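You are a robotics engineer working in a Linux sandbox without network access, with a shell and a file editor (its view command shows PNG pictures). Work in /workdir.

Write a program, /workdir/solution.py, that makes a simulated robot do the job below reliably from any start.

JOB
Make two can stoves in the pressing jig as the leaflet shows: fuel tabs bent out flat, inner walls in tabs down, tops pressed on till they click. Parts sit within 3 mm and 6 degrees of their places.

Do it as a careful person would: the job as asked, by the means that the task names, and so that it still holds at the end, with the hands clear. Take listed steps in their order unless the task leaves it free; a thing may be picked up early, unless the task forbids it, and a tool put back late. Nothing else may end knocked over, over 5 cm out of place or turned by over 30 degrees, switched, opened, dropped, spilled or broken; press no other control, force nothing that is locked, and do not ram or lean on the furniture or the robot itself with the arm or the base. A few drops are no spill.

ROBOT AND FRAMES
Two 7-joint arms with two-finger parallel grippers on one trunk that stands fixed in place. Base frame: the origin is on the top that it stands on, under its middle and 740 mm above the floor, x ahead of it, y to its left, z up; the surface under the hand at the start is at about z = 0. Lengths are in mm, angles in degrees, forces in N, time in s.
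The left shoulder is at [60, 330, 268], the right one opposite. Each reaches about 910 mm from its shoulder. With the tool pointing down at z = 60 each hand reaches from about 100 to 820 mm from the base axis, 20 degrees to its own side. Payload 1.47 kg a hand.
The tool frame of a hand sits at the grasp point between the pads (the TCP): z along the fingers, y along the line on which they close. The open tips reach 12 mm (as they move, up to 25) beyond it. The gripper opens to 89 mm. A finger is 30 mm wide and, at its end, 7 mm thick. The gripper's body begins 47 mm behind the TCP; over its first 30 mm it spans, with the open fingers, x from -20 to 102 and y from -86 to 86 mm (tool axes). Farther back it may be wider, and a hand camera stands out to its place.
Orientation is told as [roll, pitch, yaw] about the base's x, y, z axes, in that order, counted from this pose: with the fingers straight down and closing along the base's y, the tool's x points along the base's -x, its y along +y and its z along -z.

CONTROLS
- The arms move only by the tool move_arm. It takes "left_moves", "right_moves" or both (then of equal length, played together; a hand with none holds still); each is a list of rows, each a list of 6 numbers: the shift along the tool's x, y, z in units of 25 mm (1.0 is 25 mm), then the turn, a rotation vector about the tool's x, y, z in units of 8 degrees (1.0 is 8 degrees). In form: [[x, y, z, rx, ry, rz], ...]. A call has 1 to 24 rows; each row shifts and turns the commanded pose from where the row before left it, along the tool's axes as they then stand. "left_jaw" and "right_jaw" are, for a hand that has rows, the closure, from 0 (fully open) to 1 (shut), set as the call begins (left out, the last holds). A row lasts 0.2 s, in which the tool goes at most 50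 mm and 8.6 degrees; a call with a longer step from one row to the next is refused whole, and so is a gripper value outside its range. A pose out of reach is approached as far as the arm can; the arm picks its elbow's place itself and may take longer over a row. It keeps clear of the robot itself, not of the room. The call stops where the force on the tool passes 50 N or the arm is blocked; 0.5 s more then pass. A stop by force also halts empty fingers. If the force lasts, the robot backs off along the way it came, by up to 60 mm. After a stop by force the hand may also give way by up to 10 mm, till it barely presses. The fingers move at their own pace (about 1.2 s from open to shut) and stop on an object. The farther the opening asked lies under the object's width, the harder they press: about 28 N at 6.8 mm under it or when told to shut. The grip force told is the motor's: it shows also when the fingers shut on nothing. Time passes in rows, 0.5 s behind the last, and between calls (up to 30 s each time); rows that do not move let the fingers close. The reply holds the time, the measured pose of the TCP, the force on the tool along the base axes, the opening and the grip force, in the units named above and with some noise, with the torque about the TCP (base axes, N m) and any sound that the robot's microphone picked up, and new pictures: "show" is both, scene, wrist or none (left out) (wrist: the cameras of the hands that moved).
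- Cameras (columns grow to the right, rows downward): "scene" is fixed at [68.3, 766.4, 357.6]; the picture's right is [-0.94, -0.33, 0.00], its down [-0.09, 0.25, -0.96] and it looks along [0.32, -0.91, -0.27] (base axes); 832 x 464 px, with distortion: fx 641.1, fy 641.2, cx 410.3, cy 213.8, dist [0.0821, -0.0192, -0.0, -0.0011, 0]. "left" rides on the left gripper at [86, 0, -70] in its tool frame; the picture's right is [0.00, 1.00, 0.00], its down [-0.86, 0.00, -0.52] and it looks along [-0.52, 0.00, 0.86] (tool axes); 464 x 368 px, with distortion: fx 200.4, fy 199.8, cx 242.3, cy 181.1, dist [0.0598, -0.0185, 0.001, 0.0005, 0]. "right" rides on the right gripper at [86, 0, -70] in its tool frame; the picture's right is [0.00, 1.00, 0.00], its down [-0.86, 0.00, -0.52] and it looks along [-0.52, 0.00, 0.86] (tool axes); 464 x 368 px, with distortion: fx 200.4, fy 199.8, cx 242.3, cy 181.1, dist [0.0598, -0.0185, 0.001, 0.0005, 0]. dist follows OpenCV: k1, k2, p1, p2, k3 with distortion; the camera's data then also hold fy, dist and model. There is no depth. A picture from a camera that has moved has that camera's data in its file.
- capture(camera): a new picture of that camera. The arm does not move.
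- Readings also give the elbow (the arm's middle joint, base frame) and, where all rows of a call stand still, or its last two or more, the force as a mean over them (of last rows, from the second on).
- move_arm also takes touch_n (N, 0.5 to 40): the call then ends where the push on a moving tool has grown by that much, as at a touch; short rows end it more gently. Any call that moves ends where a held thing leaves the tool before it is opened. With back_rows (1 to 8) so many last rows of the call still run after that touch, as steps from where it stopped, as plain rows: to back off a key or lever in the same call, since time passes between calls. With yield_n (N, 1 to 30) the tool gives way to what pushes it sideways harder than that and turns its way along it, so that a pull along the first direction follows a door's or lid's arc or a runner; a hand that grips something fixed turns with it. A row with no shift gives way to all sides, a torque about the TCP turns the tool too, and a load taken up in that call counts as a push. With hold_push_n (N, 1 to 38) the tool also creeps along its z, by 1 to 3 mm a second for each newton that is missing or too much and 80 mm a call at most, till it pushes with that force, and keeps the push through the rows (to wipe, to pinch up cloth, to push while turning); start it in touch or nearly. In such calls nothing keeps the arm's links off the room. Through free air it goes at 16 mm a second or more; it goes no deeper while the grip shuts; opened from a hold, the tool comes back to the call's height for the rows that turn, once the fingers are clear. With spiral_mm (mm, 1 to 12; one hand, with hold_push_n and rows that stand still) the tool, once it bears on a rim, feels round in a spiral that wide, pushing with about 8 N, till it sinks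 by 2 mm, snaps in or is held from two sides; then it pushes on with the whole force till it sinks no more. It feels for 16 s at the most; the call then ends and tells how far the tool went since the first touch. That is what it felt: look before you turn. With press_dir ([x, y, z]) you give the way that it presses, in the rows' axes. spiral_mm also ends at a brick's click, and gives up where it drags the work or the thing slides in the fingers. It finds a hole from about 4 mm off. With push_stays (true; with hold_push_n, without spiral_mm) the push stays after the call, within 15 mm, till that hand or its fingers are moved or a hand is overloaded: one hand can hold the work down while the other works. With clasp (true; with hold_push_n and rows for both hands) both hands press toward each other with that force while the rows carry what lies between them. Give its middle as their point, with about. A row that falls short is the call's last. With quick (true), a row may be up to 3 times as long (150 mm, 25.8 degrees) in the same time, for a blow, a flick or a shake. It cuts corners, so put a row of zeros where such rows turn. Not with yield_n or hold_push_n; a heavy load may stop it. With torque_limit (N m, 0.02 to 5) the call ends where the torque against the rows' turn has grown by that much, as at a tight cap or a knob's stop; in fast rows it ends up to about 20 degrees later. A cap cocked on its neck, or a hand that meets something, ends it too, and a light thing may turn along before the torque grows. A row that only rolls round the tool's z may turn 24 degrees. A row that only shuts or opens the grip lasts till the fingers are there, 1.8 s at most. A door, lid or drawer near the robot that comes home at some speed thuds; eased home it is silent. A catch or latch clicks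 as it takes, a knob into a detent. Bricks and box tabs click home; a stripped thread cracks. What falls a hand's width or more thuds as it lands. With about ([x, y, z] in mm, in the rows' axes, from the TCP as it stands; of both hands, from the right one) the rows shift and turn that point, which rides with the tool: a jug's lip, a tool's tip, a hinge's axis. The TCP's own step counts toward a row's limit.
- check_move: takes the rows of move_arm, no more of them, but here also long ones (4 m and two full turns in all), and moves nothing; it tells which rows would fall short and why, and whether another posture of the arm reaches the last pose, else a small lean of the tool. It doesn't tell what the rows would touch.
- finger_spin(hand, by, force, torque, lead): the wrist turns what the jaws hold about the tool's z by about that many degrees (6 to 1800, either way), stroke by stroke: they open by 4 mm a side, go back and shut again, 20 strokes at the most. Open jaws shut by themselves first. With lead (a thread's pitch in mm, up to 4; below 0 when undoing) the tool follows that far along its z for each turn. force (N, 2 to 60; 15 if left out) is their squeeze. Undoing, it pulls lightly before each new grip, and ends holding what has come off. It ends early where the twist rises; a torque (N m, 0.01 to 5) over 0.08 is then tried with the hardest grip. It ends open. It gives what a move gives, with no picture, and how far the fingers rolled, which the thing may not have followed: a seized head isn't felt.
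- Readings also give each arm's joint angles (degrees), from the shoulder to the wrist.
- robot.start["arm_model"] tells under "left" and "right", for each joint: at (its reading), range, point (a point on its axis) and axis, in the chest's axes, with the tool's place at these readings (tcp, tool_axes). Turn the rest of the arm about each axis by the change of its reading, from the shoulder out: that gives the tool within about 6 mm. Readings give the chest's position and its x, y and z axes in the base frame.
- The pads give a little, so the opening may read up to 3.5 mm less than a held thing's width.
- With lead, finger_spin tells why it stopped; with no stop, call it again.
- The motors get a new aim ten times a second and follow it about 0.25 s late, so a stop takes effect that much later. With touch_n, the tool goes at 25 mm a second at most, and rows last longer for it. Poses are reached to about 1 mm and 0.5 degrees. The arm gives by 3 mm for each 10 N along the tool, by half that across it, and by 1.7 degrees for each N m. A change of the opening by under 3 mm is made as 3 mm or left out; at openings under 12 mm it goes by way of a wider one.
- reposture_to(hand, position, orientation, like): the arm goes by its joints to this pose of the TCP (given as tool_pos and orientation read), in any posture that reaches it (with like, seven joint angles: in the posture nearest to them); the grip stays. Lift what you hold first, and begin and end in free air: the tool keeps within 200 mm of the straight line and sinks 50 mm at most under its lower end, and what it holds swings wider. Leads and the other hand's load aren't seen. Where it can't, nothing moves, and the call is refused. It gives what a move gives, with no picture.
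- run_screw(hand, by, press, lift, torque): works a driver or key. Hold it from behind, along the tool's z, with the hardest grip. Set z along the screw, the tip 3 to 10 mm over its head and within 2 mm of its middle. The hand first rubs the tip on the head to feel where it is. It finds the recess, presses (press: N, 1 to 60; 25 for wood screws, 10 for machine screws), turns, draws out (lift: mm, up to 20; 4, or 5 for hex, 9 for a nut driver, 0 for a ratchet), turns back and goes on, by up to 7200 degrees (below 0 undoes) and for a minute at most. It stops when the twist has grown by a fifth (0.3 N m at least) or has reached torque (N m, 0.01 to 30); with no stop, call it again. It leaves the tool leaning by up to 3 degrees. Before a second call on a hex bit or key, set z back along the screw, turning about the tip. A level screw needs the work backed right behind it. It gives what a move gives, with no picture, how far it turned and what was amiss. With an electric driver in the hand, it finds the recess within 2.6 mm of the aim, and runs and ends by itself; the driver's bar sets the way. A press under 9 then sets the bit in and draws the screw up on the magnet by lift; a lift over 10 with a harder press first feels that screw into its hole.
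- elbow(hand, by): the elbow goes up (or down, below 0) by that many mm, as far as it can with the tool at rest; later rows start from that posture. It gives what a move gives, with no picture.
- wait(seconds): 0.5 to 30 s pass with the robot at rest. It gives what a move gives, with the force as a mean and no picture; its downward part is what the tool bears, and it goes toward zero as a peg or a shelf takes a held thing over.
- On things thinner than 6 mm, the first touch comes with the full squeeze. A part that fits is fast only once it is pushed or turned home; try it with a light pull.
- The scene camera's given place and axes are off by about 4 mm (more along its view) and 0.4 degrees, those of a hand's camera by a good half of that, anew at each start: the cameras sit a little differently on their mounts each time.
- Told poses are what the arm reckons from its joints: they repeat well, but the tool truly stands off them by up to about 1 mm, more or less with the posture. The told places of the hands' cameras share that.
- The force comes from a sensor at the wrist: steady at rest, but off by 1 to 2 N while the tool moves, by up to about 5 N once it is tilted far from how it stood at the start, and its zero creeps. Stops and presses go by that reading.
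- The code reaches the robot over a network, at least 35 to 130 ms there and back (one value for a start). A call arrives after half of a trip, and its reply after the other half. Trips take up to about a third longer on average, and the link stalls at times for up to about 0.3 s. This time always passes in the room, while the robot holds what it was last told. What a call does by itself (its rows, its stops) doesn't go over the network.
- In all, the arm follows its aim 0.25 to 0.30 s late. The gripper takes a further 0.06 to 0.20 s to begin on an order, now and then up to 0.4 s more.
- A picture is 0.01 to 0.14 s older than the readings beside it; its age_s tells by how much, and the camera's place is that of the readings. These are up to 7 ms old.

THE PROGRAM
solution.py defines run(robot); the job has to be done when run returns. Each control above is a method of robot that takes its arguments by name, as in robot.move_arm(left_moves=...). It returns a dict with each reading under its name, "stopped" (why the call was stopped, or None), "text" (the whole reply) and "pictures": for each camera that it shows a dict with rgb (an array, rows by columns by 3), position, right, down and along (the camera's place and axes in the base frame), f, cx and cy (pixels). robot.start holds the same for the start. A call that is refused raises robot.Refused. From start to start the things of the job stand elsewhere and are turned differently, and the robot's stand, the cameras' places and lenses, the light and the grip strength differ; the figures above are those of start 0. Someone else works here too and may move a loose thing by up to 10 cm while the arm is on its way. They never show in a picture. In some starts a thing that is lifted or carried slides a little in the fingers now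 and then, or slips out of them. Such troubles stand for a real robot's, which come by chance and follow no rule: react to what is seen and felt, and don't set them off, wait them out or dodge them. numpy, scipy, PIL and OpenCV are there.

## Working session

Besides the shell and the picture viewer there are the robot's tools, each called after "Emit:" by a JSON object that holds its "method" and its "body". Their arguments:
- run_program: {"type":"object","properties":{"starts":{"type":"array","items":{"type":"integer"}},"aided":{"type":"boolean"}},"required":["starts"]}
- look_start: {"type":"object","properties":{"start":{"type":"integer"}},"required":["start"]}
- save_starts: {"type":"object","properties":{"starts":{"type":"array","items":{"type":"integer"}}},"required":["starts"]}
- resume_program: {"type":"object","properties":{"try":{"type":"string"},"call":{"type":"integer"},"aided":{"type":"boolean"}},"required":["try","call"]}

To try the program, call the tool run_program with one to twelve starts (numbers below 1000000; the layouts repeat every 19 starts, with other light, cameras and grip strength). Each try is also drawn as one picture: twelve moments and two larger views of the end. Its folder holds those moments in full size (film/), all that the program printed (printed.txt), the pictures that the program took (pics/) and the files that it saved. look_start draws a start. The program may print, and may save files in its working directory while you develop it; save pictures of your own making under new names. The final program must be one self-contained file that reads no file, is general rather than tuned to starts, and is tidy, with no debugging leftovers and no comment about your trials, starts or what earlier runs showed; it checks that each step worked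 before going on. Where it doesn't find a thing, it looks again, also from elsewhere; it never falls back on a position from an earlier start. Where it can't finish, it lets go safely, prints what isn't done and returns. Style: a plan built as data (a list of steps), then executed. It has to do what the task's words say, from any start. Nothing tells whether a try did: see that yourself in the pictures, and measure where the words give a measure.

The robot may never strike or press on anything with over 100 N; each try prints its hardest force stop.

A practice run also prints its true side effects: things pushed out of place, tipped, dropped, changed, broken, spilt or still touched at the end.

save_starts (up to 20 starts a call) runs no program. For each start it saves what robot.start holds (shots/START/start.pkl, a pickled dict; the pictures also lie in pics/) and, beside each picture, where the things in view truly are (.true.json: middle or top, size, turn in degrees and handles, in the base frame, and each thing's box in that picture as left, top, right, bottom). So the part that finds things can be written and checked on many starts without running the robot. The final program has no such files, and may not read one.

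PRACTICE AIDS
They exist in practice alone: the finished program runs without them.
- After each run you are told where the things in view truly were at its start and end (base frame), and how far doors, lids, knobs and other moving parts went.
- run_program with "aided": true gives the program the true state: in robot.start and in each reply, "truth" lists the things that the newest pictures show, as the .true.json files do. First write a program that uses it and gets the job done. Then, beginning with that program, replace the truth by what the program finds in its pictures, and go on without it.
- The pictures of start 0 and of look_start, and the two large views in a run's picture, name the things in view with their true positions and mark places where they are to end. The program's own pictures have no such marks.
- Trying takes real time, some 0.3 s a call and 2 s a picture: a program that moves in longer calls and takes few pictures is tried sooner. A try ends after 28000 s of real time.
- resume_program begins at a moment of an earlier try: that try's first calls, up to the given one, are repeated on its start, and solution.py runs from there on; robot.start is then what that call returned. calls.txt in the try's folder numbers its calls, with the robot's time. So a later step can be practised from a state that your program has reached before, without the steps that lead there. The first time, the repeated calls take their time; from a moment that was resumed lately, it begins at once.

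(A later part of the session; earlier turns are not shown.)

```bash
cd /workdir/dev && wc -l src/*.py && cat src/a_base.py && cat src/b_arm.py
```

```text
  163 src/a_base.py
  311 src/b_arm.py
  197 src/c_sight.py
  210 src/d_parts.py
  190 src/e_cell.py
  391 src/f_moves.py
  176 src/g_steps.py
 1638 total
"""Makes two can stoves in the pressing jig.

The hand cameras find the jig and the parts by fitting their outlines. Each inner wall is turned
over by passing it from hand to hand, and its tabs are bent on an edge of the jig.
Lengths are in mm, angles in degrees and forces in N.
"""
from contextlib import suppress
from copy import copy
from dataclasses import dataclass, replace
from functools import cached_property

import cv2
import numpy as np
from scipy.spatial.transform import Rotation

EX, EY, UP = np.eye(3)
COLOURS = ("green", "yellow")

# The board and what is fixed on it, about the middle of the jig, x away from the robot.
BOARD_Z, BOARD_HALF = 9.0, (150.0, 370.0)
JIG_Z, JIG_HALF = 39.0, (55.0, 125.0)
WELL_Z, WELL_Y, WELL_RADIUS = 29.0, 65.0, 30.3
LABEL_X, LABEL_HALF = -44.0, (7.0, 22.0)
POST_Z, POST_X, POST_Y, POST_RADIUS = 29.0, -70.0, 190.0, 18.0
RAIL_Z, RAIL_X = 29.0, 142.0
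LEAFLET_X, LEAFLET_Z, LEAFLET_SLOPE = 167.0, 270.0, 0.47

# Furniture stands at both ends of the table: how far sideways the hands go, park and look for parts.
TABLE_HALF, PARKING_Y, SEARCH_Y = 600.0, 500.0, 520.0

# The robot's own posts, as (x, y, radius, height).
COLUMNS = ((60.0, 330.0, 68.0, 340.0), (60.0, -330.0, 68.0, 340.0), (0.0, 0.0, 45.0, 900.0))
FOREARM_ROOM = 120.0

# A hand camera's place, and its right, down and viewing directions as columns, in the tool's axes.
CAMERA_IN_TOOL = np.array([86.0, 0.0, -70.0])
CAMERA_AXES = np.array([[0.0, -0.856, -0.517], [1.0, 0.0, 0.0], [0.0, -0.517, 0.856]])
FULL_OPENING, SQUEEZE = 89.0, 15.0
CRUISE_Z, CLUTTER_Z, VIEWING_Z = 100.0, 60.0, 52.0

APPROACH = 50.0
ATTEMPTS = 6

# In a stove: the heights of the parts' middles, and those below which the parts are hidden.
SEAT_Z = {"bottom": 42.5, "wall": 48.0, "top": 57.0}
HIDDEN_Z = {"bottom": 42.0, "wall": 58.0, "top": 60.0}
DOME_HEIGHT, LID_DEPTH = 9.3, 4.4

# How deep the fingers hold a wall to bend a tab, and how far it leans away from the jig meanwhile.
BENDING_DEPTH, OPENING_LEAN, FLATTENING_LEAN = 22.5, 28.0, -3.0

SURVEY_PLACES = (((280, 380), (400, 270), (260, 150), (400, 20)), ((380, 380), (290, 270), (400, 150), (280, 20)))
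LEAST_MATCH, LEAST_OUTLINE = 100.0, 0.42
MAP_CELL = 4
TINTS = {"green": np.array([-0.45, 0.25]), "yellow": np.array([0.12, 0.7]),
         "metal": np.array([-0.22, -0.2]), "orange": np.array([0.14, 0.16])}


class Trouble(Exception):
    """A step did not work out."""


class NoWay(Trouble):
    """An arm cannot get to a pose."""


class Bump(Trouble):
    """A hand met something that was not known to be there."""


def unit(v):
    return v / np.maximum(np.linalg.norm(v, axis=-1, keepdims=True), 1e-9)


def ramp(x, low, high):
    return np.clip((x - low) / (high - low), 0, 1)


def heading(degrees):
    a = np.radians(degrees)
    return np.stack([np.cos(a), np.sin(a), np.zeros_like(a)], -1)


def bearing(v):
    return float(np.degrees(np.arctan2(v[1], v[0])))


def angle_between(a, b):
    return float(np.degrees(np.arccos(np.clip(unit(a) @ unit(b), -1, 1))))


def level(p, z=0.0):
    return np.array([p[0], p[1], z], float)


def turn(axis, degrees):
    return Rotation.from_rotvec(unit(np.asarray(axis, float)) * np.radians(degrees)[..., None]).as_matrix()


def swing(a, b):
    """The smallest turn that takes the direction a to the direction b."""
    return turn(np.cross(a, b) + 1e-9 * np.roll(a, 1), angle_between(a, b))


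def frame(z, x):
    """Axes with the given z, and x as near to the given one as can be."""
    z = unit(np.asarray(z, float))
    x = unit(x - z * np.sum(x * z, -1, keepdims=True))
    return np.stack([x, np.cross(z, x), z], -1)


def grid(*ranges):
    """All combinations of the given values, as one flat array for each."""
    return [values.ravel() for values in np.meshgrid(*ranges, indexing="ij")]


def tool_axes(yaw, pitch=0.0, roll=0.0):
    angles = np.stack(np.broadcast_arrays(roll, pitch, yaw), -1)
    return Rotation.from_euler("xyz", angles, degrees=True).as_matrix() * [-1, 1, -1]


def tool_angles(axes):
    return Rotation.from_matrix(axes * [-1, 1, -1]).as_euler("xyz", degrees=True)


def reach_of_tips(opening):
    """How far the finger tips stand out beyond the TCP."""
    return float(np.interp(opening, [0, 15, 30, 43, 57, 70, 89], [24.5, 25.1, 24.9, 23.7, 21.6, 18.9, 12.1]))


def hand_points(opening):
    """Points on the outside of the fingers, the gripper and its camera, in the tool's axes."""
    tip, half = reach_of_tips(opening), opening / 2
    points = [(x, side * (half + out), tip - back)
              for back in (0, 7, 14, 22, 30, 38) for out in (0, 8 + 0.22 * back)
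              for x in (-15, -7.5, 0, 7.5, 15) for side in (-1, 1)]
    points += [(x, side * y, z) for y, z in ((half + 30, tip - 50), (half + 42, -47), (86, -77))
               for x in (-20, 20) for side in (-1, 1)]
    points += [(x, y, z) for x in (-42, 42) for y in (-42, 42) for z in (-77, -150, -260)]
    points += [(x, y, z) for x in (70, 106) for y in (-22, 22) for z in (-50, -95)]
    return np.array(points, float)


def finger_pieces(opening):
    """Convex pieces that hold the fingers and their links, in the tool's axes."""
    tip, half = reach_of_tips(opening), opening / 2
    pad = [(x, half + out, tip - back) for x in (-16, 16) for out, back in ((-1, -1), (8, -1), (-1, 44), (17, 44))]
    link = [(x, y, z) for x in (-18, 18) for y, z in ((half, tip - 40), (half + 30, tip - 42), (half + 48, -40), (5, -47))]
    return [np.array(piece) * [1, side, 1] for piece in (pad, link) for side in (-1, 1)]


def box_distance(p, low, high):
    d = np.maximum(np.asarray(low) - p, p - np.asarray(high))
    return np.linalg.norm(np.maximum(d, 0), axis=-1) + np.minimum(d.max(-1), 0)


def cylinder_distance(p, foot, axis, radius, height):
    along = (p - foot) @ axis
    side = np.linalg.norm(p - foot - along[..., None] * axis, axis=-1) - radius
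    end = np.maximum(-along, along - height)
    return np.hypot(np.maximum(side, 0), np.maximum(end, 0)) + np.minimum(np.maximum(side, end), 0)


def give_way(force):
    """The level shift that takes a sideways force off the tool."""
    return unit(level(force)) * np.clip((np.linalg.norm(force[:2]) - 0.5) * 0.4, 0, 1.2)


class Chain:
    """An arm's kinematics, for many postures at once."""

    def __init__(self, model, chest, side):
        self.side, self.chest = side, np.array(chest, float)
        self.at, self.range = np.array(model["at"]), np.array(model["range"])
        self.points, self.axes = np.array(model["point"]), unit(np.array(model["axis"]))
        self.tcp, self.tool = np.array(model["tcp"]), np.array(model["tool_axes"]).T

    def forward(self, q):
        R, t = np.tile(np.eye(3), (len(q), 1, 1)), np.tile(self.chest, (len(q), 1))
        axes, points = [], []
        for i, (axis, point) in enumerate(zip(self.axes, self.points)):
            axes.append(R @ axis)
            points.append(R @ point + t)
            R = R @ Rotation.from_rotvec(np.radians(q[:, i] - self.at[i])[:, None] * axis).as_matrix()
            t = points[-1] - R @ point
        return R @ self.tcp + t, R @ self.tool, np.stack(axes, 1), np.stack(points, 1)

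    def solve(self, p, R):
        """Elbow-up postures for tool poses, and how many degrees each keeps from the joints' ends."""
        p, R = np.reshape(p, (-1, 3)), np.reshape(R, (-1, 3, 3))
        wrist = p - 150 * R[:, :, 2] - self.points[0]
        q = np.tile([0.0, 0, 0, 120, 0, 70, 0], (len(p), 1))
        q[:, 0] = -self.side * np.degrees(np.arctan2(wrist[:, 1], wrist[:, 0]))
        for i in range(36):
            P, Q, axes, points = self.forward(q)
            if i in (0, 4):
                twist = np.swapaxes(Q, 1, 2) @ R
                spin = np.degrees(np.arctan2(twist[:, 1, 0] - twist[:, 0, 1], twist[:, 0, 0] + twist[:, 1, 1]))
                q[:, 6] += spin * np.sign(self.axes[6] @ self.tool[:, 2])
                continue
            error = np.hstack([(p - P) / 300, Rotation.from_matrix(R @ np.swapaxes(Q, 1, 2)).as_rotvec()])
            J = np.concatenate([np.cross(axes, P[:, None] - points) / 300, axes], 2)
            J[:, 2] = 0
            step = (J @ np.linalg.solve(np.swapaxes(J, 1, 2) @ J + 1e-4 * np.eye(6), error[..., None]))[..., 0]
            q += np.degrees(step * np.minimum(1, 0.4 / (np.abs(step).max(1, keepdims=True) + 1e-9)))
        q = (q + 180) % 360 - 180
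        margin = np.minimum(q - self.range[:, 0], self.range[:, 1] - q).min(1)
        forearm = points[:, 3, None, :2] + np.linspace(0, 1, 8)[:, None] * (points[:, 5] - points[:, 3])[:, None, :2]
        margin = np.minimum(margin, (np.linalg.norm(forearm, axis=-1).min(1) - FOREARM_ROOM) / 2)
        return q, np.where(np.linalg.norm(error, axis=1) < 0.01, margin, -180.0)


@dataclass
class Viewpoints:
    p: np.ndarray
    R: np.ndarray
    q: np.ndarray
    toward: np.ndarray
    worth: np.ndarray


class Arm:
    """One arm with its gripper and camera. It keeps track of the pose it was last told."""

    def __init__(self, cell, name):
        self.cell, self.name, self.side = cell, name, 1 if name == "left" else -1
        start = cell.robot.start
        self.chain = Chain(start["arm_model"][name], start["chest position"], self.side)
        self.aim = self.pose()
        self.mount_error = np.zeros(6)
        self.wood_tint = np.zeros(2)
        self.force_zero = np.zeros(3)
        self.held = None

    def reading(self, key):
        return np.array(self.cell.readings[f"{self.name}_{key}"], float)

    def pose(self):
        roll, pitch, yaw = self.reading("orientation")
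        return self.reading("tool_pos"), tool_axes(yaw, pitch, roll)

    def opening(self):
        return float(self.reading("width"))

    def rows_to(self, p, R, step):
        p0, R0 = self.aim
        twist = Rotation.from_matrix(R0.T @ R).as_rotvec()
        n = int(np.ceil(max(np.linalg.norm(p - p0) / step, np.degrees(np.linalg.norm(twist)) / 7, 1)))
        rows = []
        for i in range(n):
            now = R0 @ Rotation.from_rotvec(twist * i / n).as_matrix()
            rows.append(np.r_[now.T @ (p - p0) / 25, np.degrees(twist) / 8] / n)
        return [row.tolist() for row in rows]

    def move(self, p, R=None, step=35.0, rest=0, touch=None):
        """Goes in a straight line, by step mm a row. Tells whether it got there unstopped."""
        R = self.aim[1] if R is None else R
        rows = self.rows_to(p, R, step) + [[0.0] * 6] * rest
        options = {"touch_n": touch} if touch else {}
        self.aim = np.array(p, float), R
        while rows:
            count = 24 if len(rows) >= 24 + rest else max(len(rows) - rest, 0) if len(rows) > 24 else 24
            reply = self.cell.call("move_arm", **{f"{self.name}_moves": rows[:count]}, **options)
            rows = rows[count:]
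            if reply["stopped"]:
                self.aim = self.pose()
                return False
        at, axes = self.pose()
        give = 3 + np.linalg.norm(self.force()) / 1.5
        if np.linalg.norm(at - p) > give or np.degrees(Rotation.from_matrix(axes.T @ R).magnitude()) > 3:
            self.aim = at, axes
            return False
        return True

    def settle(self, p, R=None, touch=None):
        """Goes to a pose in free air and takes out what error is left."""
        R = self.aim[1] if R is None else R
        if not self.move(p, R, 15.0, 2, touch) and touch:
            return False
        for _ in range(2):
            if np.linalg.norm(self.pose()[0] - p) > 0.45:
                self.aim = self.pose()[0], self.aim[1]
                self.move(p, R, 15.0, 2)
        return np.linalg.norm(self.pose()[0] - p) < 2

    def force(self):
        key = "mean force" if f"{self.name}_mean force" in self.cell.readings else "contact_force"
        return self.reading(key) - self.force_zero

    def tare(self):
        if f"{self.name}_mean force" not in self.cell.readings:
            self.move(self.aim[0], rest=2)
        self.force_zero = self.force_zero + self.force()

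    def nudge(self, shift):
        """A small step. Gives the place reached and the force on the tool there."""
        self.move(self.aim[0] + shift, step=2.0, rest=2)
        return self.pose()[0], self.force()

    def set_jaws(self, opening):
        closure = float(np.clip(1 - opening / FULL_OPENING, 0, 1))
        self.cell.call("move_arm", **{f"{self.name}_moves": [[0.0] * 6], f"{self.name}_jaw": closure})
        return self.opening()

    def joint_way(self, q):
        """How far the joints have to turn to these postures."""
        return np.abs(q - self.reading("joint angles")).max(-1)

    def outline(self, opening):
        """Points on the hand and on what it holds, in the tool's axes."""
        points = hand_points(opening)
        if self.held is None:
            return points
        middle, axes = self.held.in_tool
        return np.vstack([points, middle + self.held.shape.rings(12).reshape(-1, 3) @ axes.T])

    def pose_for(self, middle, axes):
        """The tool pose that gives the held part this pose."""
        R = axes @ self.held.in_tool[1].T
        return middle - R @ self.held.in_tool[0], R

    def take_hold(self, part):
        opening = self.set_jaws(part.shape.width - SQUEEZE)
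        if abs(opening - part.shape.width) > 3.5:
            self.set_jaws(part.shape.width + 14)
            raise Trouble(f"the fingers shut to {opening:.0f} mm, not on the {part}")
        for other in self.cell.parts.values():
            other.fresh = False
        self.held = part
        self.note_hold(part.middle, part.axes)

    def note_hold(self, middle, axes):
        """Notes how the part sits in the fingers, which centre it and square it up."""
        p, R = self.pose()
        axes = R.T @ axes
        self.held.in_tool = (middle - p) @ R * [1, 0, 1], swing(axes[:, 2], axes[:, 2] * [1, 0, 1]) @ axes
        self.follow_hold()

    def let_go(self, gap=14.0):
        part, self.held = self.held, None
        self.set_jaws(part.shape.width + gap)

    def hold_depth(self):
        """How far the finger tips reach down a part that is held along its axis."""
        return self.held.shape.height / 2 + reach_of_tips(self.held.shape.width) - self.held.in_tool[0][2]

    def follow_hold(self):
        """Moves the held part along with the tool, and notices when it is gone."""
        part, (p, R) = self.held, self.pose()
        part.middle, part.axes = p + R @ part.in_tool[0], R @ part.in_tool[1]
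        if self.opening() < part.shape.width - 6:
            self.held, self.aim, part.lost = None, (p, R), True
            raise Trouble(f"the {part} slipped out of the fingers")

    def feel_down(self, lowest, force, step=0.8):
        """Lowers the tool to a height, giving way sideways. Tells whether this force stopped it earlier."""
        for _ in range(int((self.pose()[0][2] - lowest + force) / step) + 8):
            felt = self.force()
            if felt[2] >= force or self.pose()[0][2] <= lowest:
                break
            self.nudge(give_way(felt) - step * UP)
        return self.force()[2] >= force

    def raised(self, p, R, z=CRUISE_Z):
        """The places over these poses at which the hand keeps above a height."""
        lowest = p[..., 2] + (R[..., 2, :] @ self.outline(self.opening()).T).min(-1)
        return p + np.maximum(z - lowest, 0)[..., None] * UP

    def ease(self, *poses):
        """How well the arm takes these lists of poses one after the other, and the first postures."""
        solved = [self.chain.solve(p, R) for p, R in poses]
        margin = np.min([m for _, m in solved], 0)
        for (a, _), (b, _) in zip(solved, solved[1:]):
            margin[np.abs(a - b).max(1) > 100] = -180
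        return margin, solved[0][0]

    def travel(self, p, R, depth=0):
        """Goes by the joints to a pose in free air, by way of higher poses where that is safer."""
        q, margin = self.chain.solve(p, R)
        if margin[0] < 0:
            raise NoWay(f"the {self.name} arm cannot reach a pose")
        share = np.linspace(0, 1, 21)[:, None]
        way, axes = self.chain.forward(self.reading("joint angles") * (1 - share) + q * share)[:2]
        outline = self.outline(self.opening())
        room = self.cell.room(self, way, axes, outline)
        if depth < 2 and room[2:-2].min() < min(25, room[0] - 4, room[-1] - 4):
            middle = (way[0] + p) / 2
            vias = np.array([middle + [out, 0, up] for up in (40, 90, 150) for out in (0, 50, 110)])
            via_axes = np.tile(axes[10], (len(vias), 1, 1))
            worth = np.minimum(self.cell.room(self, vias, via_axes, outline), 70)
            worth[self.chain.solve(vias, via_axes)[1] < 3] = -np.inf
            if worth.max() > room[2:-2].min():
                self.travel(vias[np.argmax(worth)], axes[10], depth + 1)
                return self.travel(p, R, depth + 1)
        reply = self.cell.call("reposture_to", hand=self.name, position=np.asarray(p, float).tolist(),
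                               orientation=tool_angles(R).tolist(), like=q[0].tolist())
        self.aim = np.array(p, float), R
        if reply["stopped"] or np.linalg.norm(self.pose()[0] - p) > 5:
            self.aim = self.pose()
            raise Bump(f"the {self.name} arm was stopped on its way")

    def rise(self):
        above = self.raised(*self.aim)
        if above[2] > self.aim[0][2] + 3:
            self.move(above)

    def go(self, p, R):
        """Goes up, across and down to a pose in free air, feeling its way where loose things may stand."""
        self.cell.make_way(self)
        self.rise()
        self.travel(self.raised(p, R), R)
        safe = self.raised(p, R, CLUTTER_Z)
        if safe[2] > p[2] + 15:
            self.move(safe, R)
        if not self.move(p, R, rest=2, touch=8 if safe[2] > p[2] else None):
            raise (Bump if self.cell.readings["stopped"] else NoWay)(f"the {self.name} arm fell short of a pose")

    def parking(self):
        jig = self.cell.jig
        return np.array([450, jig.middle[1] + self.side * PARKING_Y if jig else self.side * 400, 330])

    def parked(self):
        return bool(np.linalg.norm(self.aim[0] - self.parking()) < 20)

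    def park(self):
        if not self.parked():
            self.rise()
            self.travel(self.parking(), tool_axes(self.side * 90))

    def viewpoints(self, target, distance, asides=(-0.75, -0.4, 0, 0.4, 0.75)):
        """Tool poses that show a point aslant, out of the hand's own shadow, with the hand above loose parts."""
        yaw, pitch, aside, far = grid(np.arange(0, 360, 20), (5, 20, 40), asides, distance + np.array([0, 20, 40]))
        R = tool_axes(yaw, pitch)
        ray = unit(np.stack([aside, np.full_like(aside, -0.25), np.ones_like(aside)], -1)) @ CAMERA_AXES.T
        toward = -(R @ ray[..., None])[..., 0]
        p = target + far[:, None] * toward - R @ CAMERA_IN_TOOL
        margin, q = self.ease((self.raised(p, R), R), (p, R))
        sight = target + np.linspace(50, distance, 5)[:, None] * toward[:, None]
        usable = (margin > 6) & (self.cell.room(self, p, R, self.outline(FULL_OPENING)) > 14)
        usable &= self.cell.distance(sight, self).min(1) > 5
        light = np.linalg.norm((p - 100 * R[:, :, 2] - target)[:, :2], axis=1)
        slant = np.degrees(np.arccos(toward[:, 2]))
        worth = np.minimum(light, 140) / 4 - np.abs(slant - 36) - (far - distance) / 4 + np.minimum(margin, 25) / 5
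        worth -= 3 * (self.raised(p, R, VIEWING_Z) - p)[:, 2]
        return Viewpoints(p[usable], R[usable], q[usable], toward[usable], worth[usable])

    def look_at(self, target, count=3, distance=135, all_round=False):
        """Takes pictures of a point from well different sides; all round, with the hand turned too."""
        self.cell.make_way(self)
        if self.opening() < FULL_OPENING - 5:
            self.rise()
            self.set_jaws(FULL_OPENING)
        options = self.viewpoints(target, distance, (0,)) if all_round else self.viewpoints(target, distance)
        apart, views = np.full(len(options.p), 55.0), []
        for _ in range(count + 5):
            if len(views) == count or not np.isfinite(options.worth).any():
                break
            best = int(np.argmax(options.worth + apart - self.joint_way(options.q) / (200 if all_round else 25)))
            try:
                self.go(options.p[best], options.R[best])
            except (NoWay, Bump):
                options.worth[np.abs(options.q - options.q[best]).max(1) < 25] = -np.inf
                continue
            views.append(self.picture())
            sides = options.R[:, :, 1] if all_round else options.toward
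            angles = np.degrees(np.arccos(np.clip(sides @ sides[best], -1, 1)))
            apart = np.minimum(apart, angles * (0.6 if all_round else 1))
        return views

    def picture(self):
        reply = self.cell.call("capture", camera=self.name)
        return View(reply["pictures"][self.name], self, self.pose(), self.opening())
```

```bash
cd /workdir/dev && cat src/c_sight.py src/d_parts.py
```

```text
class View:
    """A hand camera's picture. Colours are told by their tint: log(R/G) and log(G/B), less the wood's."""

    def __init__(self, picture, arm, tool_pose, opening):
        self.arm = arm
        self.place = np.array(picture["position"], float)
        self.axes = np.array([picture["right"], picture["down"], picture["along"]], float).T
        self.focal = np.array([picture["f"], picture["fy"]])
        self.centre = np.array([picture["cx"], picture["cy"]])
        self.lens = picture["dist"]
        self.rgb = cv2.GaussianBlur(picture["rgb"].astype(np.float32), (0, 0), 0.7) + 6
        logs = np.log(cv2.GaussianBlur(self.rgb, (0, 0), 0.7))
        self.tint = logs[..., :2] - logs[..., 1:]
        self.clear = np.zeros(self.rgb.shape[:2], np.uint8)
        self.clear[3:-40, 3:-3] = 1
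        for finger in finger_pieces(opening):
            self.cover(tool_pose[0] + finger @ tool_pose[1].T)

    def eye(self, mount_error=None):
        error = self.arm.mount_error if mount_error is None else mount_error
        return self.place + self.axes @ error[:3], self.axes @ Rotation.from_rotvec(np.radians(error[3:])).as_matrix()

    def project(self, points, mount_error=None):
        place, axes = self.eye(mount_error)
        local = (points - place) @ axes
        x, y = np.moveaxis(np.clip(local[..., :2] / np.maximum(local[..., 2:], 1), -1.7, 1.7), -1, 0)
        k1, k2, p1, p2, k3 = self.lens
        r2 = np.minimum(x * x + y * y, 2.6)
        bend = 1 + r2 * (k1 + r2 * (k2 + r2 * k3))
        return self.centre + self.focal * np.stack([x * bend + 2 * p1 * x * y + p2 * (r2 + 2 * x * x),
                                                    y * bend + 2 * p2 * x * y + p1 * (r2 + 2 * y * y)], -1)

    def cover(self, points):
        """Marks what a convex thing hides."""
        hull = cv2.convexHull(self.project(points.reshape(-1, 3)).round().astype(np.int32))
        cv2.fillConvexPoly(self.clear, hull, 0)
        cv2.polylines(self.clear, [hull], True, 0, 5)

    def without(self, parts):
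        """This view with what the parts hide left out."""
        view = copy(self)
        view.clear = self.clear.copy()
        for part in parts:
            view.cover(part.middle + part.shape.rings(12) @ part.axes.T)
        return view

    @cached_property
    def classes(self):
        """For each pixel, how surely it is green paint, yellow paint, bare metal and the jig's orange."""
        a, b = np.moveaxis(self.tint - self.arm.wood_tint, -1, 0)
        paint, green = ramp(b - 1.15 * a, 0.1, 0.26), ramp(-a - 0.2 * b, -0.04, 0.04)
        return np.stack([paint * green, paint * (1 - green), (1 - paint) * ramp(-a - b, 0.14, 0.3),
                         (1 - paint) * ramp(a + b, 0.1, 0.22)], -1)

    def pixels(self, image, points):
        """The image's values at these points of the room, and whether the camera has them in sight."""
        uv = self.project(points)
        column = np.clip(uv[..., 0] + 0.5, 0, image.shape[1] - 1).astype(int)
        row = np.clip(uv[..., 1] + 0.5, 0, image.shape[0] - 1).astype(int)
        return image[row, column], self.clear[row, column]

    def find_edges(self, uv, outward, steps, reach):
        """Searches across an outline for the expected steps in tint. Gives their offsets and strengths."""
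        offsets = np.arange(-reach - 1, reach + 1.1, 0.5)
        line = uv[:, None] + offsets[:, None] * outward[:, None]
        along = outward[:, None, ::-1] * [1, -1]
        maps = [(line + side * along).astype(np.float32) for side in (0, -1.2, 1.2)]
        rgb = sum(cv2.remap(self.rgb, at, None, cv2.INTER_LINEAR, borderMode=cv2.BORDER_REPLICATE) for at in maps)
        fall = (rgb[:, :-4] - rgb[:, 4:]) / rgb.mean(1, keepdims=True)
        tint = np.sum((fall[..., :2] - fall[..., 1:]) * unit(steps)[:, None], -1)
        strength = np.maximum(tint + 0.2 * np.abs(fall.mean(-1)), 0)
        offsets, index = offsets[2:-2], np.arange(len(uv))
        best = np.clip(np.argmax(strength * (1 - 0.5 * (offsets / reach) ** 2), 1), 1, len(offsets) - 2)
        before, peak, after = (strength[index, best + i] for i in (-1, 0, 1))
        shift = np.clip((after - before) / np.maximum(4 * peak - 2 * before - 2 * after, 1e-6), -1, 1)
        seen = cv2.remap(self.clear, maps[0], None, cv2.INTER_NEAREST).min(1)
        return offsets[best] + shift / 2, peak * seen, seen


def fit_edges(views, outline, project, x, spread, reaches):
    """Shifts the numbers x till a model's outline lies on the edges in the views.

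    outline(view, x) gives model points, their tangents, points on their inner side and the steps in tint.
    Gives x, the share of the outline in sight that was found, and the uncertainty left in x.
    """
    x, start, spread = np.array(x, float), np.array(x, float), np.asarray(spread, float)
    for reach in reaches:
        slopes, offsets, strengths, in_sight = [], [], [], 0
        for view in views:
            points, tangents, inner, steps = outline(view, x)
            uv = project(view, points, x)
            outward = unit(project(view, points + 0.3 * unit(tangents), x) - uv)[:, ::-1] * [1, -1]
            outward *= np.sign(np.sum(outward * (uv - project(view, inner, x)), 1, keepdims=True))
            offset, strength, seen = view.find_edges(uv, outward, steps, reach)
            slopes.append([np.sum((project(view, points, x + d) - uv) * outward, 1) * 100 for d in np.eye(len(x)) / 100])
            offsets.append(offset)
            strengths.append(strength)
            in_sight += int(seen.sum())
        J, offsets, trust = np.hstack(slopes).T, np.concatenate(offsets), ramp(np.concatenate(strengths), 0.015, 0.09)
        step = np.zeros(len(x))
        for width in (reach, reach / 2, reach / 3, reach / 4):
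            weight = trust / (1 + ((offsets - J @ step) / max(width, 0.5)) ** 2) ** 2 / 2
            normal = J.T * weight @ J + np.diag(spread ** -2.0)
            step = np.linalg.solve(normal, J.T @ (weight * offsets) + (start - x) / spread ** 2)
        x += step
    found = np.sum((np.abs(offsets - J @ step) < 1.0) & (trust > 0.15))
    return x, found / max(in_sight, 20), np.sqrt(np.diag(np.linalg.inv(normal)))


def plan_view(views, z):
    """The views' classes laid on a level plane and averaged, with the place of each cell."""
    x, y = np.meshgrid(np.arange(20, 640, MAP_CELL), np.arange(-640, 640, MAP_CELL), indexing="ij")
    places = np.stack([x, y, np.full_like(x, z)], -1).astype(float)
    total, count = 0, 0
    for view in views:
        classes, seen = view.pixels(view.classes, places)
        weight = seen * (unit(view.place - places)[..., 2] > 0.6)
        total, count = total + classes * weight[..., None], count + weight
    return (total / np.maximum(count, 1)[..., None]).astype(np.float32), places


@dataclass
class Jig:
    """Where the jig stands, and with it the board."""
    middle: np.ndarray
    yaw: float
    green_side: int

    @property
    def axes(self):
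        return turn(UP, self.yaw)

    def point(self, x, y, z):
        return self.middle + np.stack(np.broadcast_arrays(x, y, z), -1) @ self.axes.T

    def side(self, colour):
        return self.green_side if colour == "green" else -self.green_side

    def well(self, colour):
        return self.point(0, self.side(colour) * WELL_Y, WELL_Z)

    @classmethod
    def search(cls, views):
        """The best match for the jig's orange top and its two labels, or None."""
        classes, places = plan_view(views, JIG_Z)
        x, y = np.meshgrid(*[np.arange(-160, 161, MAP_CELL)] * 2, indexing="ij")
        best, found = 0.9, None
        for yaw in range(-40, 41, 4):
            local = np.stack([x, y, 0 * x], -1) @ turn(UP, yaw)
            outside = np.max(np.abs(local[..., :2]) - JIG_HALF, -1)
            top, border = outside < 0, (outside > 0) & (outside < 22)
            labels = [np.max(np.abs(local[..., :2] - (LABEL_X, side * WELL_Y)) - LABEL_HALF, -1) < 1 for side in (1, -1)]
            orange = cv2.filter2D(classes[..., 3], -1, top / top.sum() - border / border.sum())
            paint = [cv2.filter2D(classes[..., :2].copy(), -1, label / label.sum()) for label in labels]
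            for side in (1, -1):
                match = orange + (paint[::side][0][..., 0] + paint[::side][1][..., 1]) / 2
                if match.max() > best:
                    best, found = match.max(), cls(level(places.reshape(-1, 3)[match.argmax()]), float(yaw), side)
        return found

    def outline(self, view):
        """The edges of the top and the labels. Where a side face shows, only the light changes."""
        points, tangents, inner, steps = rectangle((0, 0), JIG_HALF, 5.0, TINTS["orange"])
        outward = np.cross(tangents, UP)
        steps[np.sum(((view.place - self.middle) @ self.axes - points) * outward, 1) > 0] = 0
        labels = [rectangle((LABEL_X, self.side(c) * WELL_Y), LABEL_HALF, 2.5, TINTS[c] - TINTS["orange"]) for c in COLOURS]
        return [np.vstack(column) for column in zip((points, tangents, inner, steps), *labels)]

    def refit(self, views, reaches=(5, 3, 2, 2), spread=3.0, calibrate=False):
        """Fits the jig's place, and if asked the error in the mount of the camera that took the views."""
        def project(view, points, x):
            return view.project(level(x) + points @ turn(UP, x[2]).T, x[3:] if calibrate else None)

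        start, spreads = [*self.middle[:2], self.yaw], [spread, spread, spread / 2]
        if calibrate:
            start, spreads = [*start, *views[0].arm.mount_error], spreads + [2.5] * 3 + [0.4] * 3
        x, found, _ = fit_edges(views, lambda view, x: self.outline(view), project, start, spreads, reaches)
        if found < (0.6 if calibrate else 0.45):
            return False
        self.middle, self.yaw = level(x), x[2]
        if calibrate:
            views[0].arm.mount_error = x[3:]
        return True


def rectangle(middle, half, spacing, tint):
    """The outline of a rectangle on the jig's top, for fit_edges."""
    corners = np.array([[*(np.multiply(half, signs) + middle), JIG_Z] for signs in ((1, 1), (-1, 1), (-1, -1), (1, -1))])
    points, tangents = [], []
    for a, b in zip(corners, np.roll(corners, -1, 0)):
        length = np.linalg.norm(b - a)
        for along in np.linspace(3, length - 3, int(length / spacing)):
            points.append(a + (b - a) * along / length)
            tangents.append(b - a)
    return np.array(points), np.array(tangents), np.tile(corners.mean(0), (len(points), 1)), np.tile(tint, (len(points), 1))


@dataclass
class Shape:
    """A can part as a body of revolution: (radius, height) from its foot up, painted between two heights."""
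    profile: tuple
    painted: tuple
    width: float
    tube: bool = False

    @property
    def height(self):
        return self.profile[-1][1]

    def rings(self, count):
        round_about = heading(np.arange(count) * 360 / count)
        return np.array([radius * round_about + (height - self.height / 2) * UP for radius, height in self.profile])

    @cached_property
    def patches(self):
        """Patches of the surface: places, normals times areas, and what each colour class is worth there."""
        paint, metal, hollow = (1, 1, -0.3, 0, -0.35), (-0.3, -0.3, 1, 0, -0.35), (-0.6, -0.6, 0.3, 0, 0)
        corners = np.array([(0, 0), *self.profile, (0, self.height)], float)
        places, normals, worths = [], [], []
        for a, b in zip(corners, corners[1:]):
            count = int(np.ceil(np.linalg.norm(b - a) / 5.5))
            for i in range(count):
                radius, height = a + (b - a) * (i + 0.5) / count
                n = int(np.ceil(radius * 0.75)) + 1
                round_about = heading((np.arange(n) + i / 2) * 360 / n)
                places.append(radius * round_about + (height - self.height / 2) * UP)
                normals.append(((b - a)[1] * round_about - (b - a)[0] * UP) * 2 * np.pi * radius / n / count)
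                worths += [paint if self.painted[0] < height < self.painted[1] else hollow if self.tube else metal] * n
        return np.vstack(places), np.vstack(normals), np.array(worths, float)


SHAPES = {"bottom": Shape(((22.0, 0), (28.8, 7.8), (28.8, 27)), (7.8, 27), 59.6),
          "top": Shape(((27.3, 0), (28.5, 20), (25.5, 27), (22.5, 31), (23.7, 35)), (0, 31), 56.9),
          "wall": Shape(((20.5, 0), (20.5, 36)), (0, 36), 42.8, tube=True)}
TAB_HINGE, TAB_START = 30.0, 25.0


@dataclass(eq=False)
class Part:
    """A part's middle and axes. z runs from its foot to its rim; a wall's x points at its first tab."""
    kind: str
    colour: str
    middle: np.ndarray
    axes: np.ndarray
    in_tool: tuple = None
    failed_grips: tuple = ()
    flat_tabs: int = 0
    fresh: bool = False
    lost: bool = False

    @property
    def shape(self):
        return SHAPES[self.kind]

    @property
    def axis(self):
        return self.axes[:, 2]

    @property
    def upper_axis(self):
        return self.axis if self.axis[2] > 0 else -self.axis

    @property
    def crown(self):
        """The way to the end that is on top in a stove."""
        return -self.axis if self.shape.tube else self.axis

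    def tab(self, number):
        return self.axes @ heading(120.0 * number)

    def __str__(self):
        return f"{self.colour} {self.kind}"

    def distance(self, points):
        radius = self.shape.width / 2 + (5 if self.shape.tube else 0)
        return cylinder_distance(points, self.middle - self.axis * self.shape.height / 2, self.axis, radius, self.shape.height)

    def match(self, views, middles, axes):
        """For each pose, the area in the views that speaks for it, and by how much green leads over yellow."""
        places, normals, worths = self.shape.patches
        places, normals = middles[:, None] + places @ np.swapaxes(axes, 1, 2), normals @ np.swapaxes(axes, 1, 2)
        score = greenness = 0
        for view in views:
            classes, seen = view.pixels(view.classes, places)
            area = seen * np.maximum(np.sum(normals * unit(view.place - places), -1), 0)
            score += np.sum(area * (np.sum(classes * worths[:, :4], -1) + worths[:, 4]), 1)
            greenness += np.sum(area * (classes[..., 0] - classes[..., 1]) * (worths[:, 0] > 0), 1)
        return score / len(views), greenness

    def search(self, views, shift=10.0, tilt=12.0):
        """Moves the pose to where the colours in the views match best. Gives the match and the colour."""
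        random = np.random.default_rng(0)
        mean, spread = np.zeros(5), np.array([shift, shift, shift / 2.5, tilt, tilt])
        for count in (240, 120, 80, 60, 60, 60, 40):
            tries = mean + spread * random.standard_normal((count, 5))
            score, _ = self.match(views, *self.moved(tries))
            best = tries[np.argsort(-score)[:count // 8]]
            mean, spread = best.mean(0), 0.65 * best.std(0) + 0.35 * spread
        self.middle, self.axes = self.moved(mean)
        score, greenness = self.match(views, self.middle[None], self.axes[None])
        return score[0], COLOURS[int(greenness[0] < 0)]

    def moved(self, x):
        return self.middle + x[..., :3], Rotation.from_rotvec(np.radians(x[..., 3:]) @ self.axes.T[:2]).as_matrix() @ self.axes

    def outline(self, view, x):
        """The silhouette, and the near side of the end that faces the camera, for fit_edges."""
        middle, axes = self.moved(x)
        eye, rings = (view.place - middle) @ axes, self.shape.rings(48)
        hull = rings.reshape(-1, 3)[cv2.convexHull(view.project(middle + rings.reshape(-1, 3) @ axes.T).astype(np.float32),
                                                   returnPoints=False)[:, 0]]
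        sides = np.roll(hull, -1, 0) - hull
        pieces = np.maximum(np.linalg.norm(sides, axis=1) // 3, 1).astype(int)
        points = np.vstack([a + side * (np.arange(n)[:, None] + 0.5) / n for a, side, n in zip(hull, sides, pieces)])
        tangents = np.repeat(sides, pieces, 0)
        low, high = np.array(self.shape.painted) - self.shape.height / 2
        end = rings[-1] if eye[2] > 0 else rings[0]
        painted = (points[:, 2] > low - 0.1) & (points[:, 2] < high + 0.1) & (points[:, 2] != end[0, 2])
        steps = np.where(painted[:, None], TINTS[self.colour], TINTS["metal"])
        near = end[np.sum(end[:, :2] * (eye - end)[:, :2], 1) > 0.2 * np.linalg.norm(end[0, :2]) * np.linalg.norm(eye)]
        inner = np.vstack([np.zeros_like(points), near * UP])
        steps = np.vstack([steps, np.tile(TINTS["metal"] - TINTS[self.colour], (len(near), 1))])
        return np.vstack([points, near]), np.vstack([tangents, np.cross(UP, near)]), inner, steps

    def refit(self, views, reaches=(5, 4, 3, 2, 2), spread=(5, 5, 5, 8, 8), above=-np.inf):
        """Fits the pose to the edges above a height. Gives the share of the outline that was found."""
        def outline(view, x):
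            edges = self.outline(view, x)
            return [column[self.middle[2] + edges[0] @ self.axes[2] > above] for column in edges]

        def project(view, points, x):
            middle, axes = self.moved(x)
            return view.project(middle + points @ axes.T)

        x, found, _ = fit_edges(views, outline, project, np.zeros(5), spread, reaches)
        self.middle, self.axes = self.moved(x)
        return found

    def line_up(self, views, axis, within, above=-np.inf):
        """Takes a part that hardly leans from a direction to be in line with it."""
        if angle_between(self.axis, axis) < within:
            self.axes = swing(self.axis, axis) @ self.axes
            self.refit(views, (3, 2, 2), (2, 2, 2, 0.01, 0.01), above)

    def stand_straight(self, views):
        self.line_up(views, np.sign(self.axis[2]) * UP, 5)

    def find_tabs(self, views, expected=None):
        """Turns a wall's axes to its tabs, near to the expected axes if there are any."""
        options, worths = [], []
        for flip in (0, 180):
            wall = replace(self, axes=self.axes @ turn(EX, flip))
            signs = np.maximum(wall.tab_signs(views, TAB_START), wall.tab_signs(views, 90))
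            worths.append(sum(np.roll(signs, -40 * k) for k in range(3)))
            options.append(wall.axes @ turn(UP, np.arange(0, 360, 3)))
        options, worths = np.vstack(options), np.concatenate(worths)
        if expected is not None:
            worths -= (np.degrees(Rotation.from_matrix(expected.T @ options).magnitude()) / 30) ** 2
        self.axes = options[worths.argmax()]

    def tab_signs(self, views, angle):
        """Every 3 degrees round a wall, how much the views show a tab there that is bent out by this angle."""
        radius, half = self.shape.profile[0][0], self.shape.height / 2
        outward = heading(np.arange(0, 360, 3))[:, None]
        across, along = (values[:, None] for values in grid((-4.0, -1.5, 1.5, 4.0), (1.5, 3.2, 5.0)))
        sin, cos = np.sin(np.radians(angle)), np.cos(np.radians(angle))
        points = outward * (radius + along * sin) + np.cross(UP, outward) * across + UP * (TAB_HINGE - half + along * cos)
        signs = 0
        for view in views:
            ray = unit((view.place - self.middle) @ self.axes - points)
            facing = np.sum(ray * (UP * sin - outward * cos), -1)
            a, b = np.sum(ray[..., :2] ** 2, -1) + 1e-9, np.sum((ray * points)[..., :2], -1)
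            gap = b * b - a * (np.sum(points[..., :2] ** 2, -1) - (radius + 0.6) ** 2)
            crossings = (np.array([-1, 1])[:, None, None] * np.sqrt(np.abs(gap)) - b) / a
            height = points[..., 2] + crossings * ray[..., 2]
            on_wall = (gap > 0) & (height > -half) & (height < np.where(np.abs(crossings) < 8, TAB_HINGE - half, half + 0.6))
            hidden, backed = np.any(on_wall & (crossings > 0), 0), np.any(on_wall & (crossings < 0), 0)
            places = self.middle + points @ self.axes.T
            tint, seen = view.pixels(view.tint, places)
            blue = np.clip(np.sum(view.arm.wood_tint - tint, -1) / 0.3, 0, 2)
            paint = view.pixels(view.classes, places)[0][..., :2].sum(-1)
            for shows, usable in ((blue, facing > 0), (paint, (facing < 0) & ~backed)):
                weight = np.abs(facing) * usable * seen * ~hidden
                beside = [(np.roll(shows, i, 0), np.roll(weight, i, 0) + 1e-3) for i in (-11, 11)]
                ground = sum(v * w for v, w in beside) / sum(w for _, w in beside)
                signs += np.mean(weight * (shows - ground), 1)
        return signs


def likely_places(views, jig):
    """Places on the table where the views show paint or bare metal, the likeliest first."""
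    classes, places = plan_view(views, 26.0)
    local = (places - jig.middle) @ jig.axes
    can = classes[..., 0] + classes[..., 1] + 0.4 * classes[..., 2] * (places[..., 0] > 140)
    can[(local[..., 0] > RAIL_X + 10) | (np.abs(local[..., 1]) > SEARCH_Y)] = 0
    for side in (-1, 1):
        can[np.max(np.abs(local[..., :2] - (LABEL_X, side * WELL_Y)) - LABEL_HALF, -1) < 10] = 0
    for x, y, radius, _ in COLUMNS:
        can[np.hypot(places[..., 0] - x, places[..., 1] - y) < radius + 12] = 0
    found = []
    while len(found) < 12:
        smooth = cv2.GaussianBlur(can, (0, 0), 16 / MAP_CELL)
        if smooth.max() < 0.025:
            break
        found.append(places.reshape(-1, 3)[smooth.argmax()])
        can[np.linalg.norm(places - found[-1], axis=-1) < 46] = 0
    return found
```

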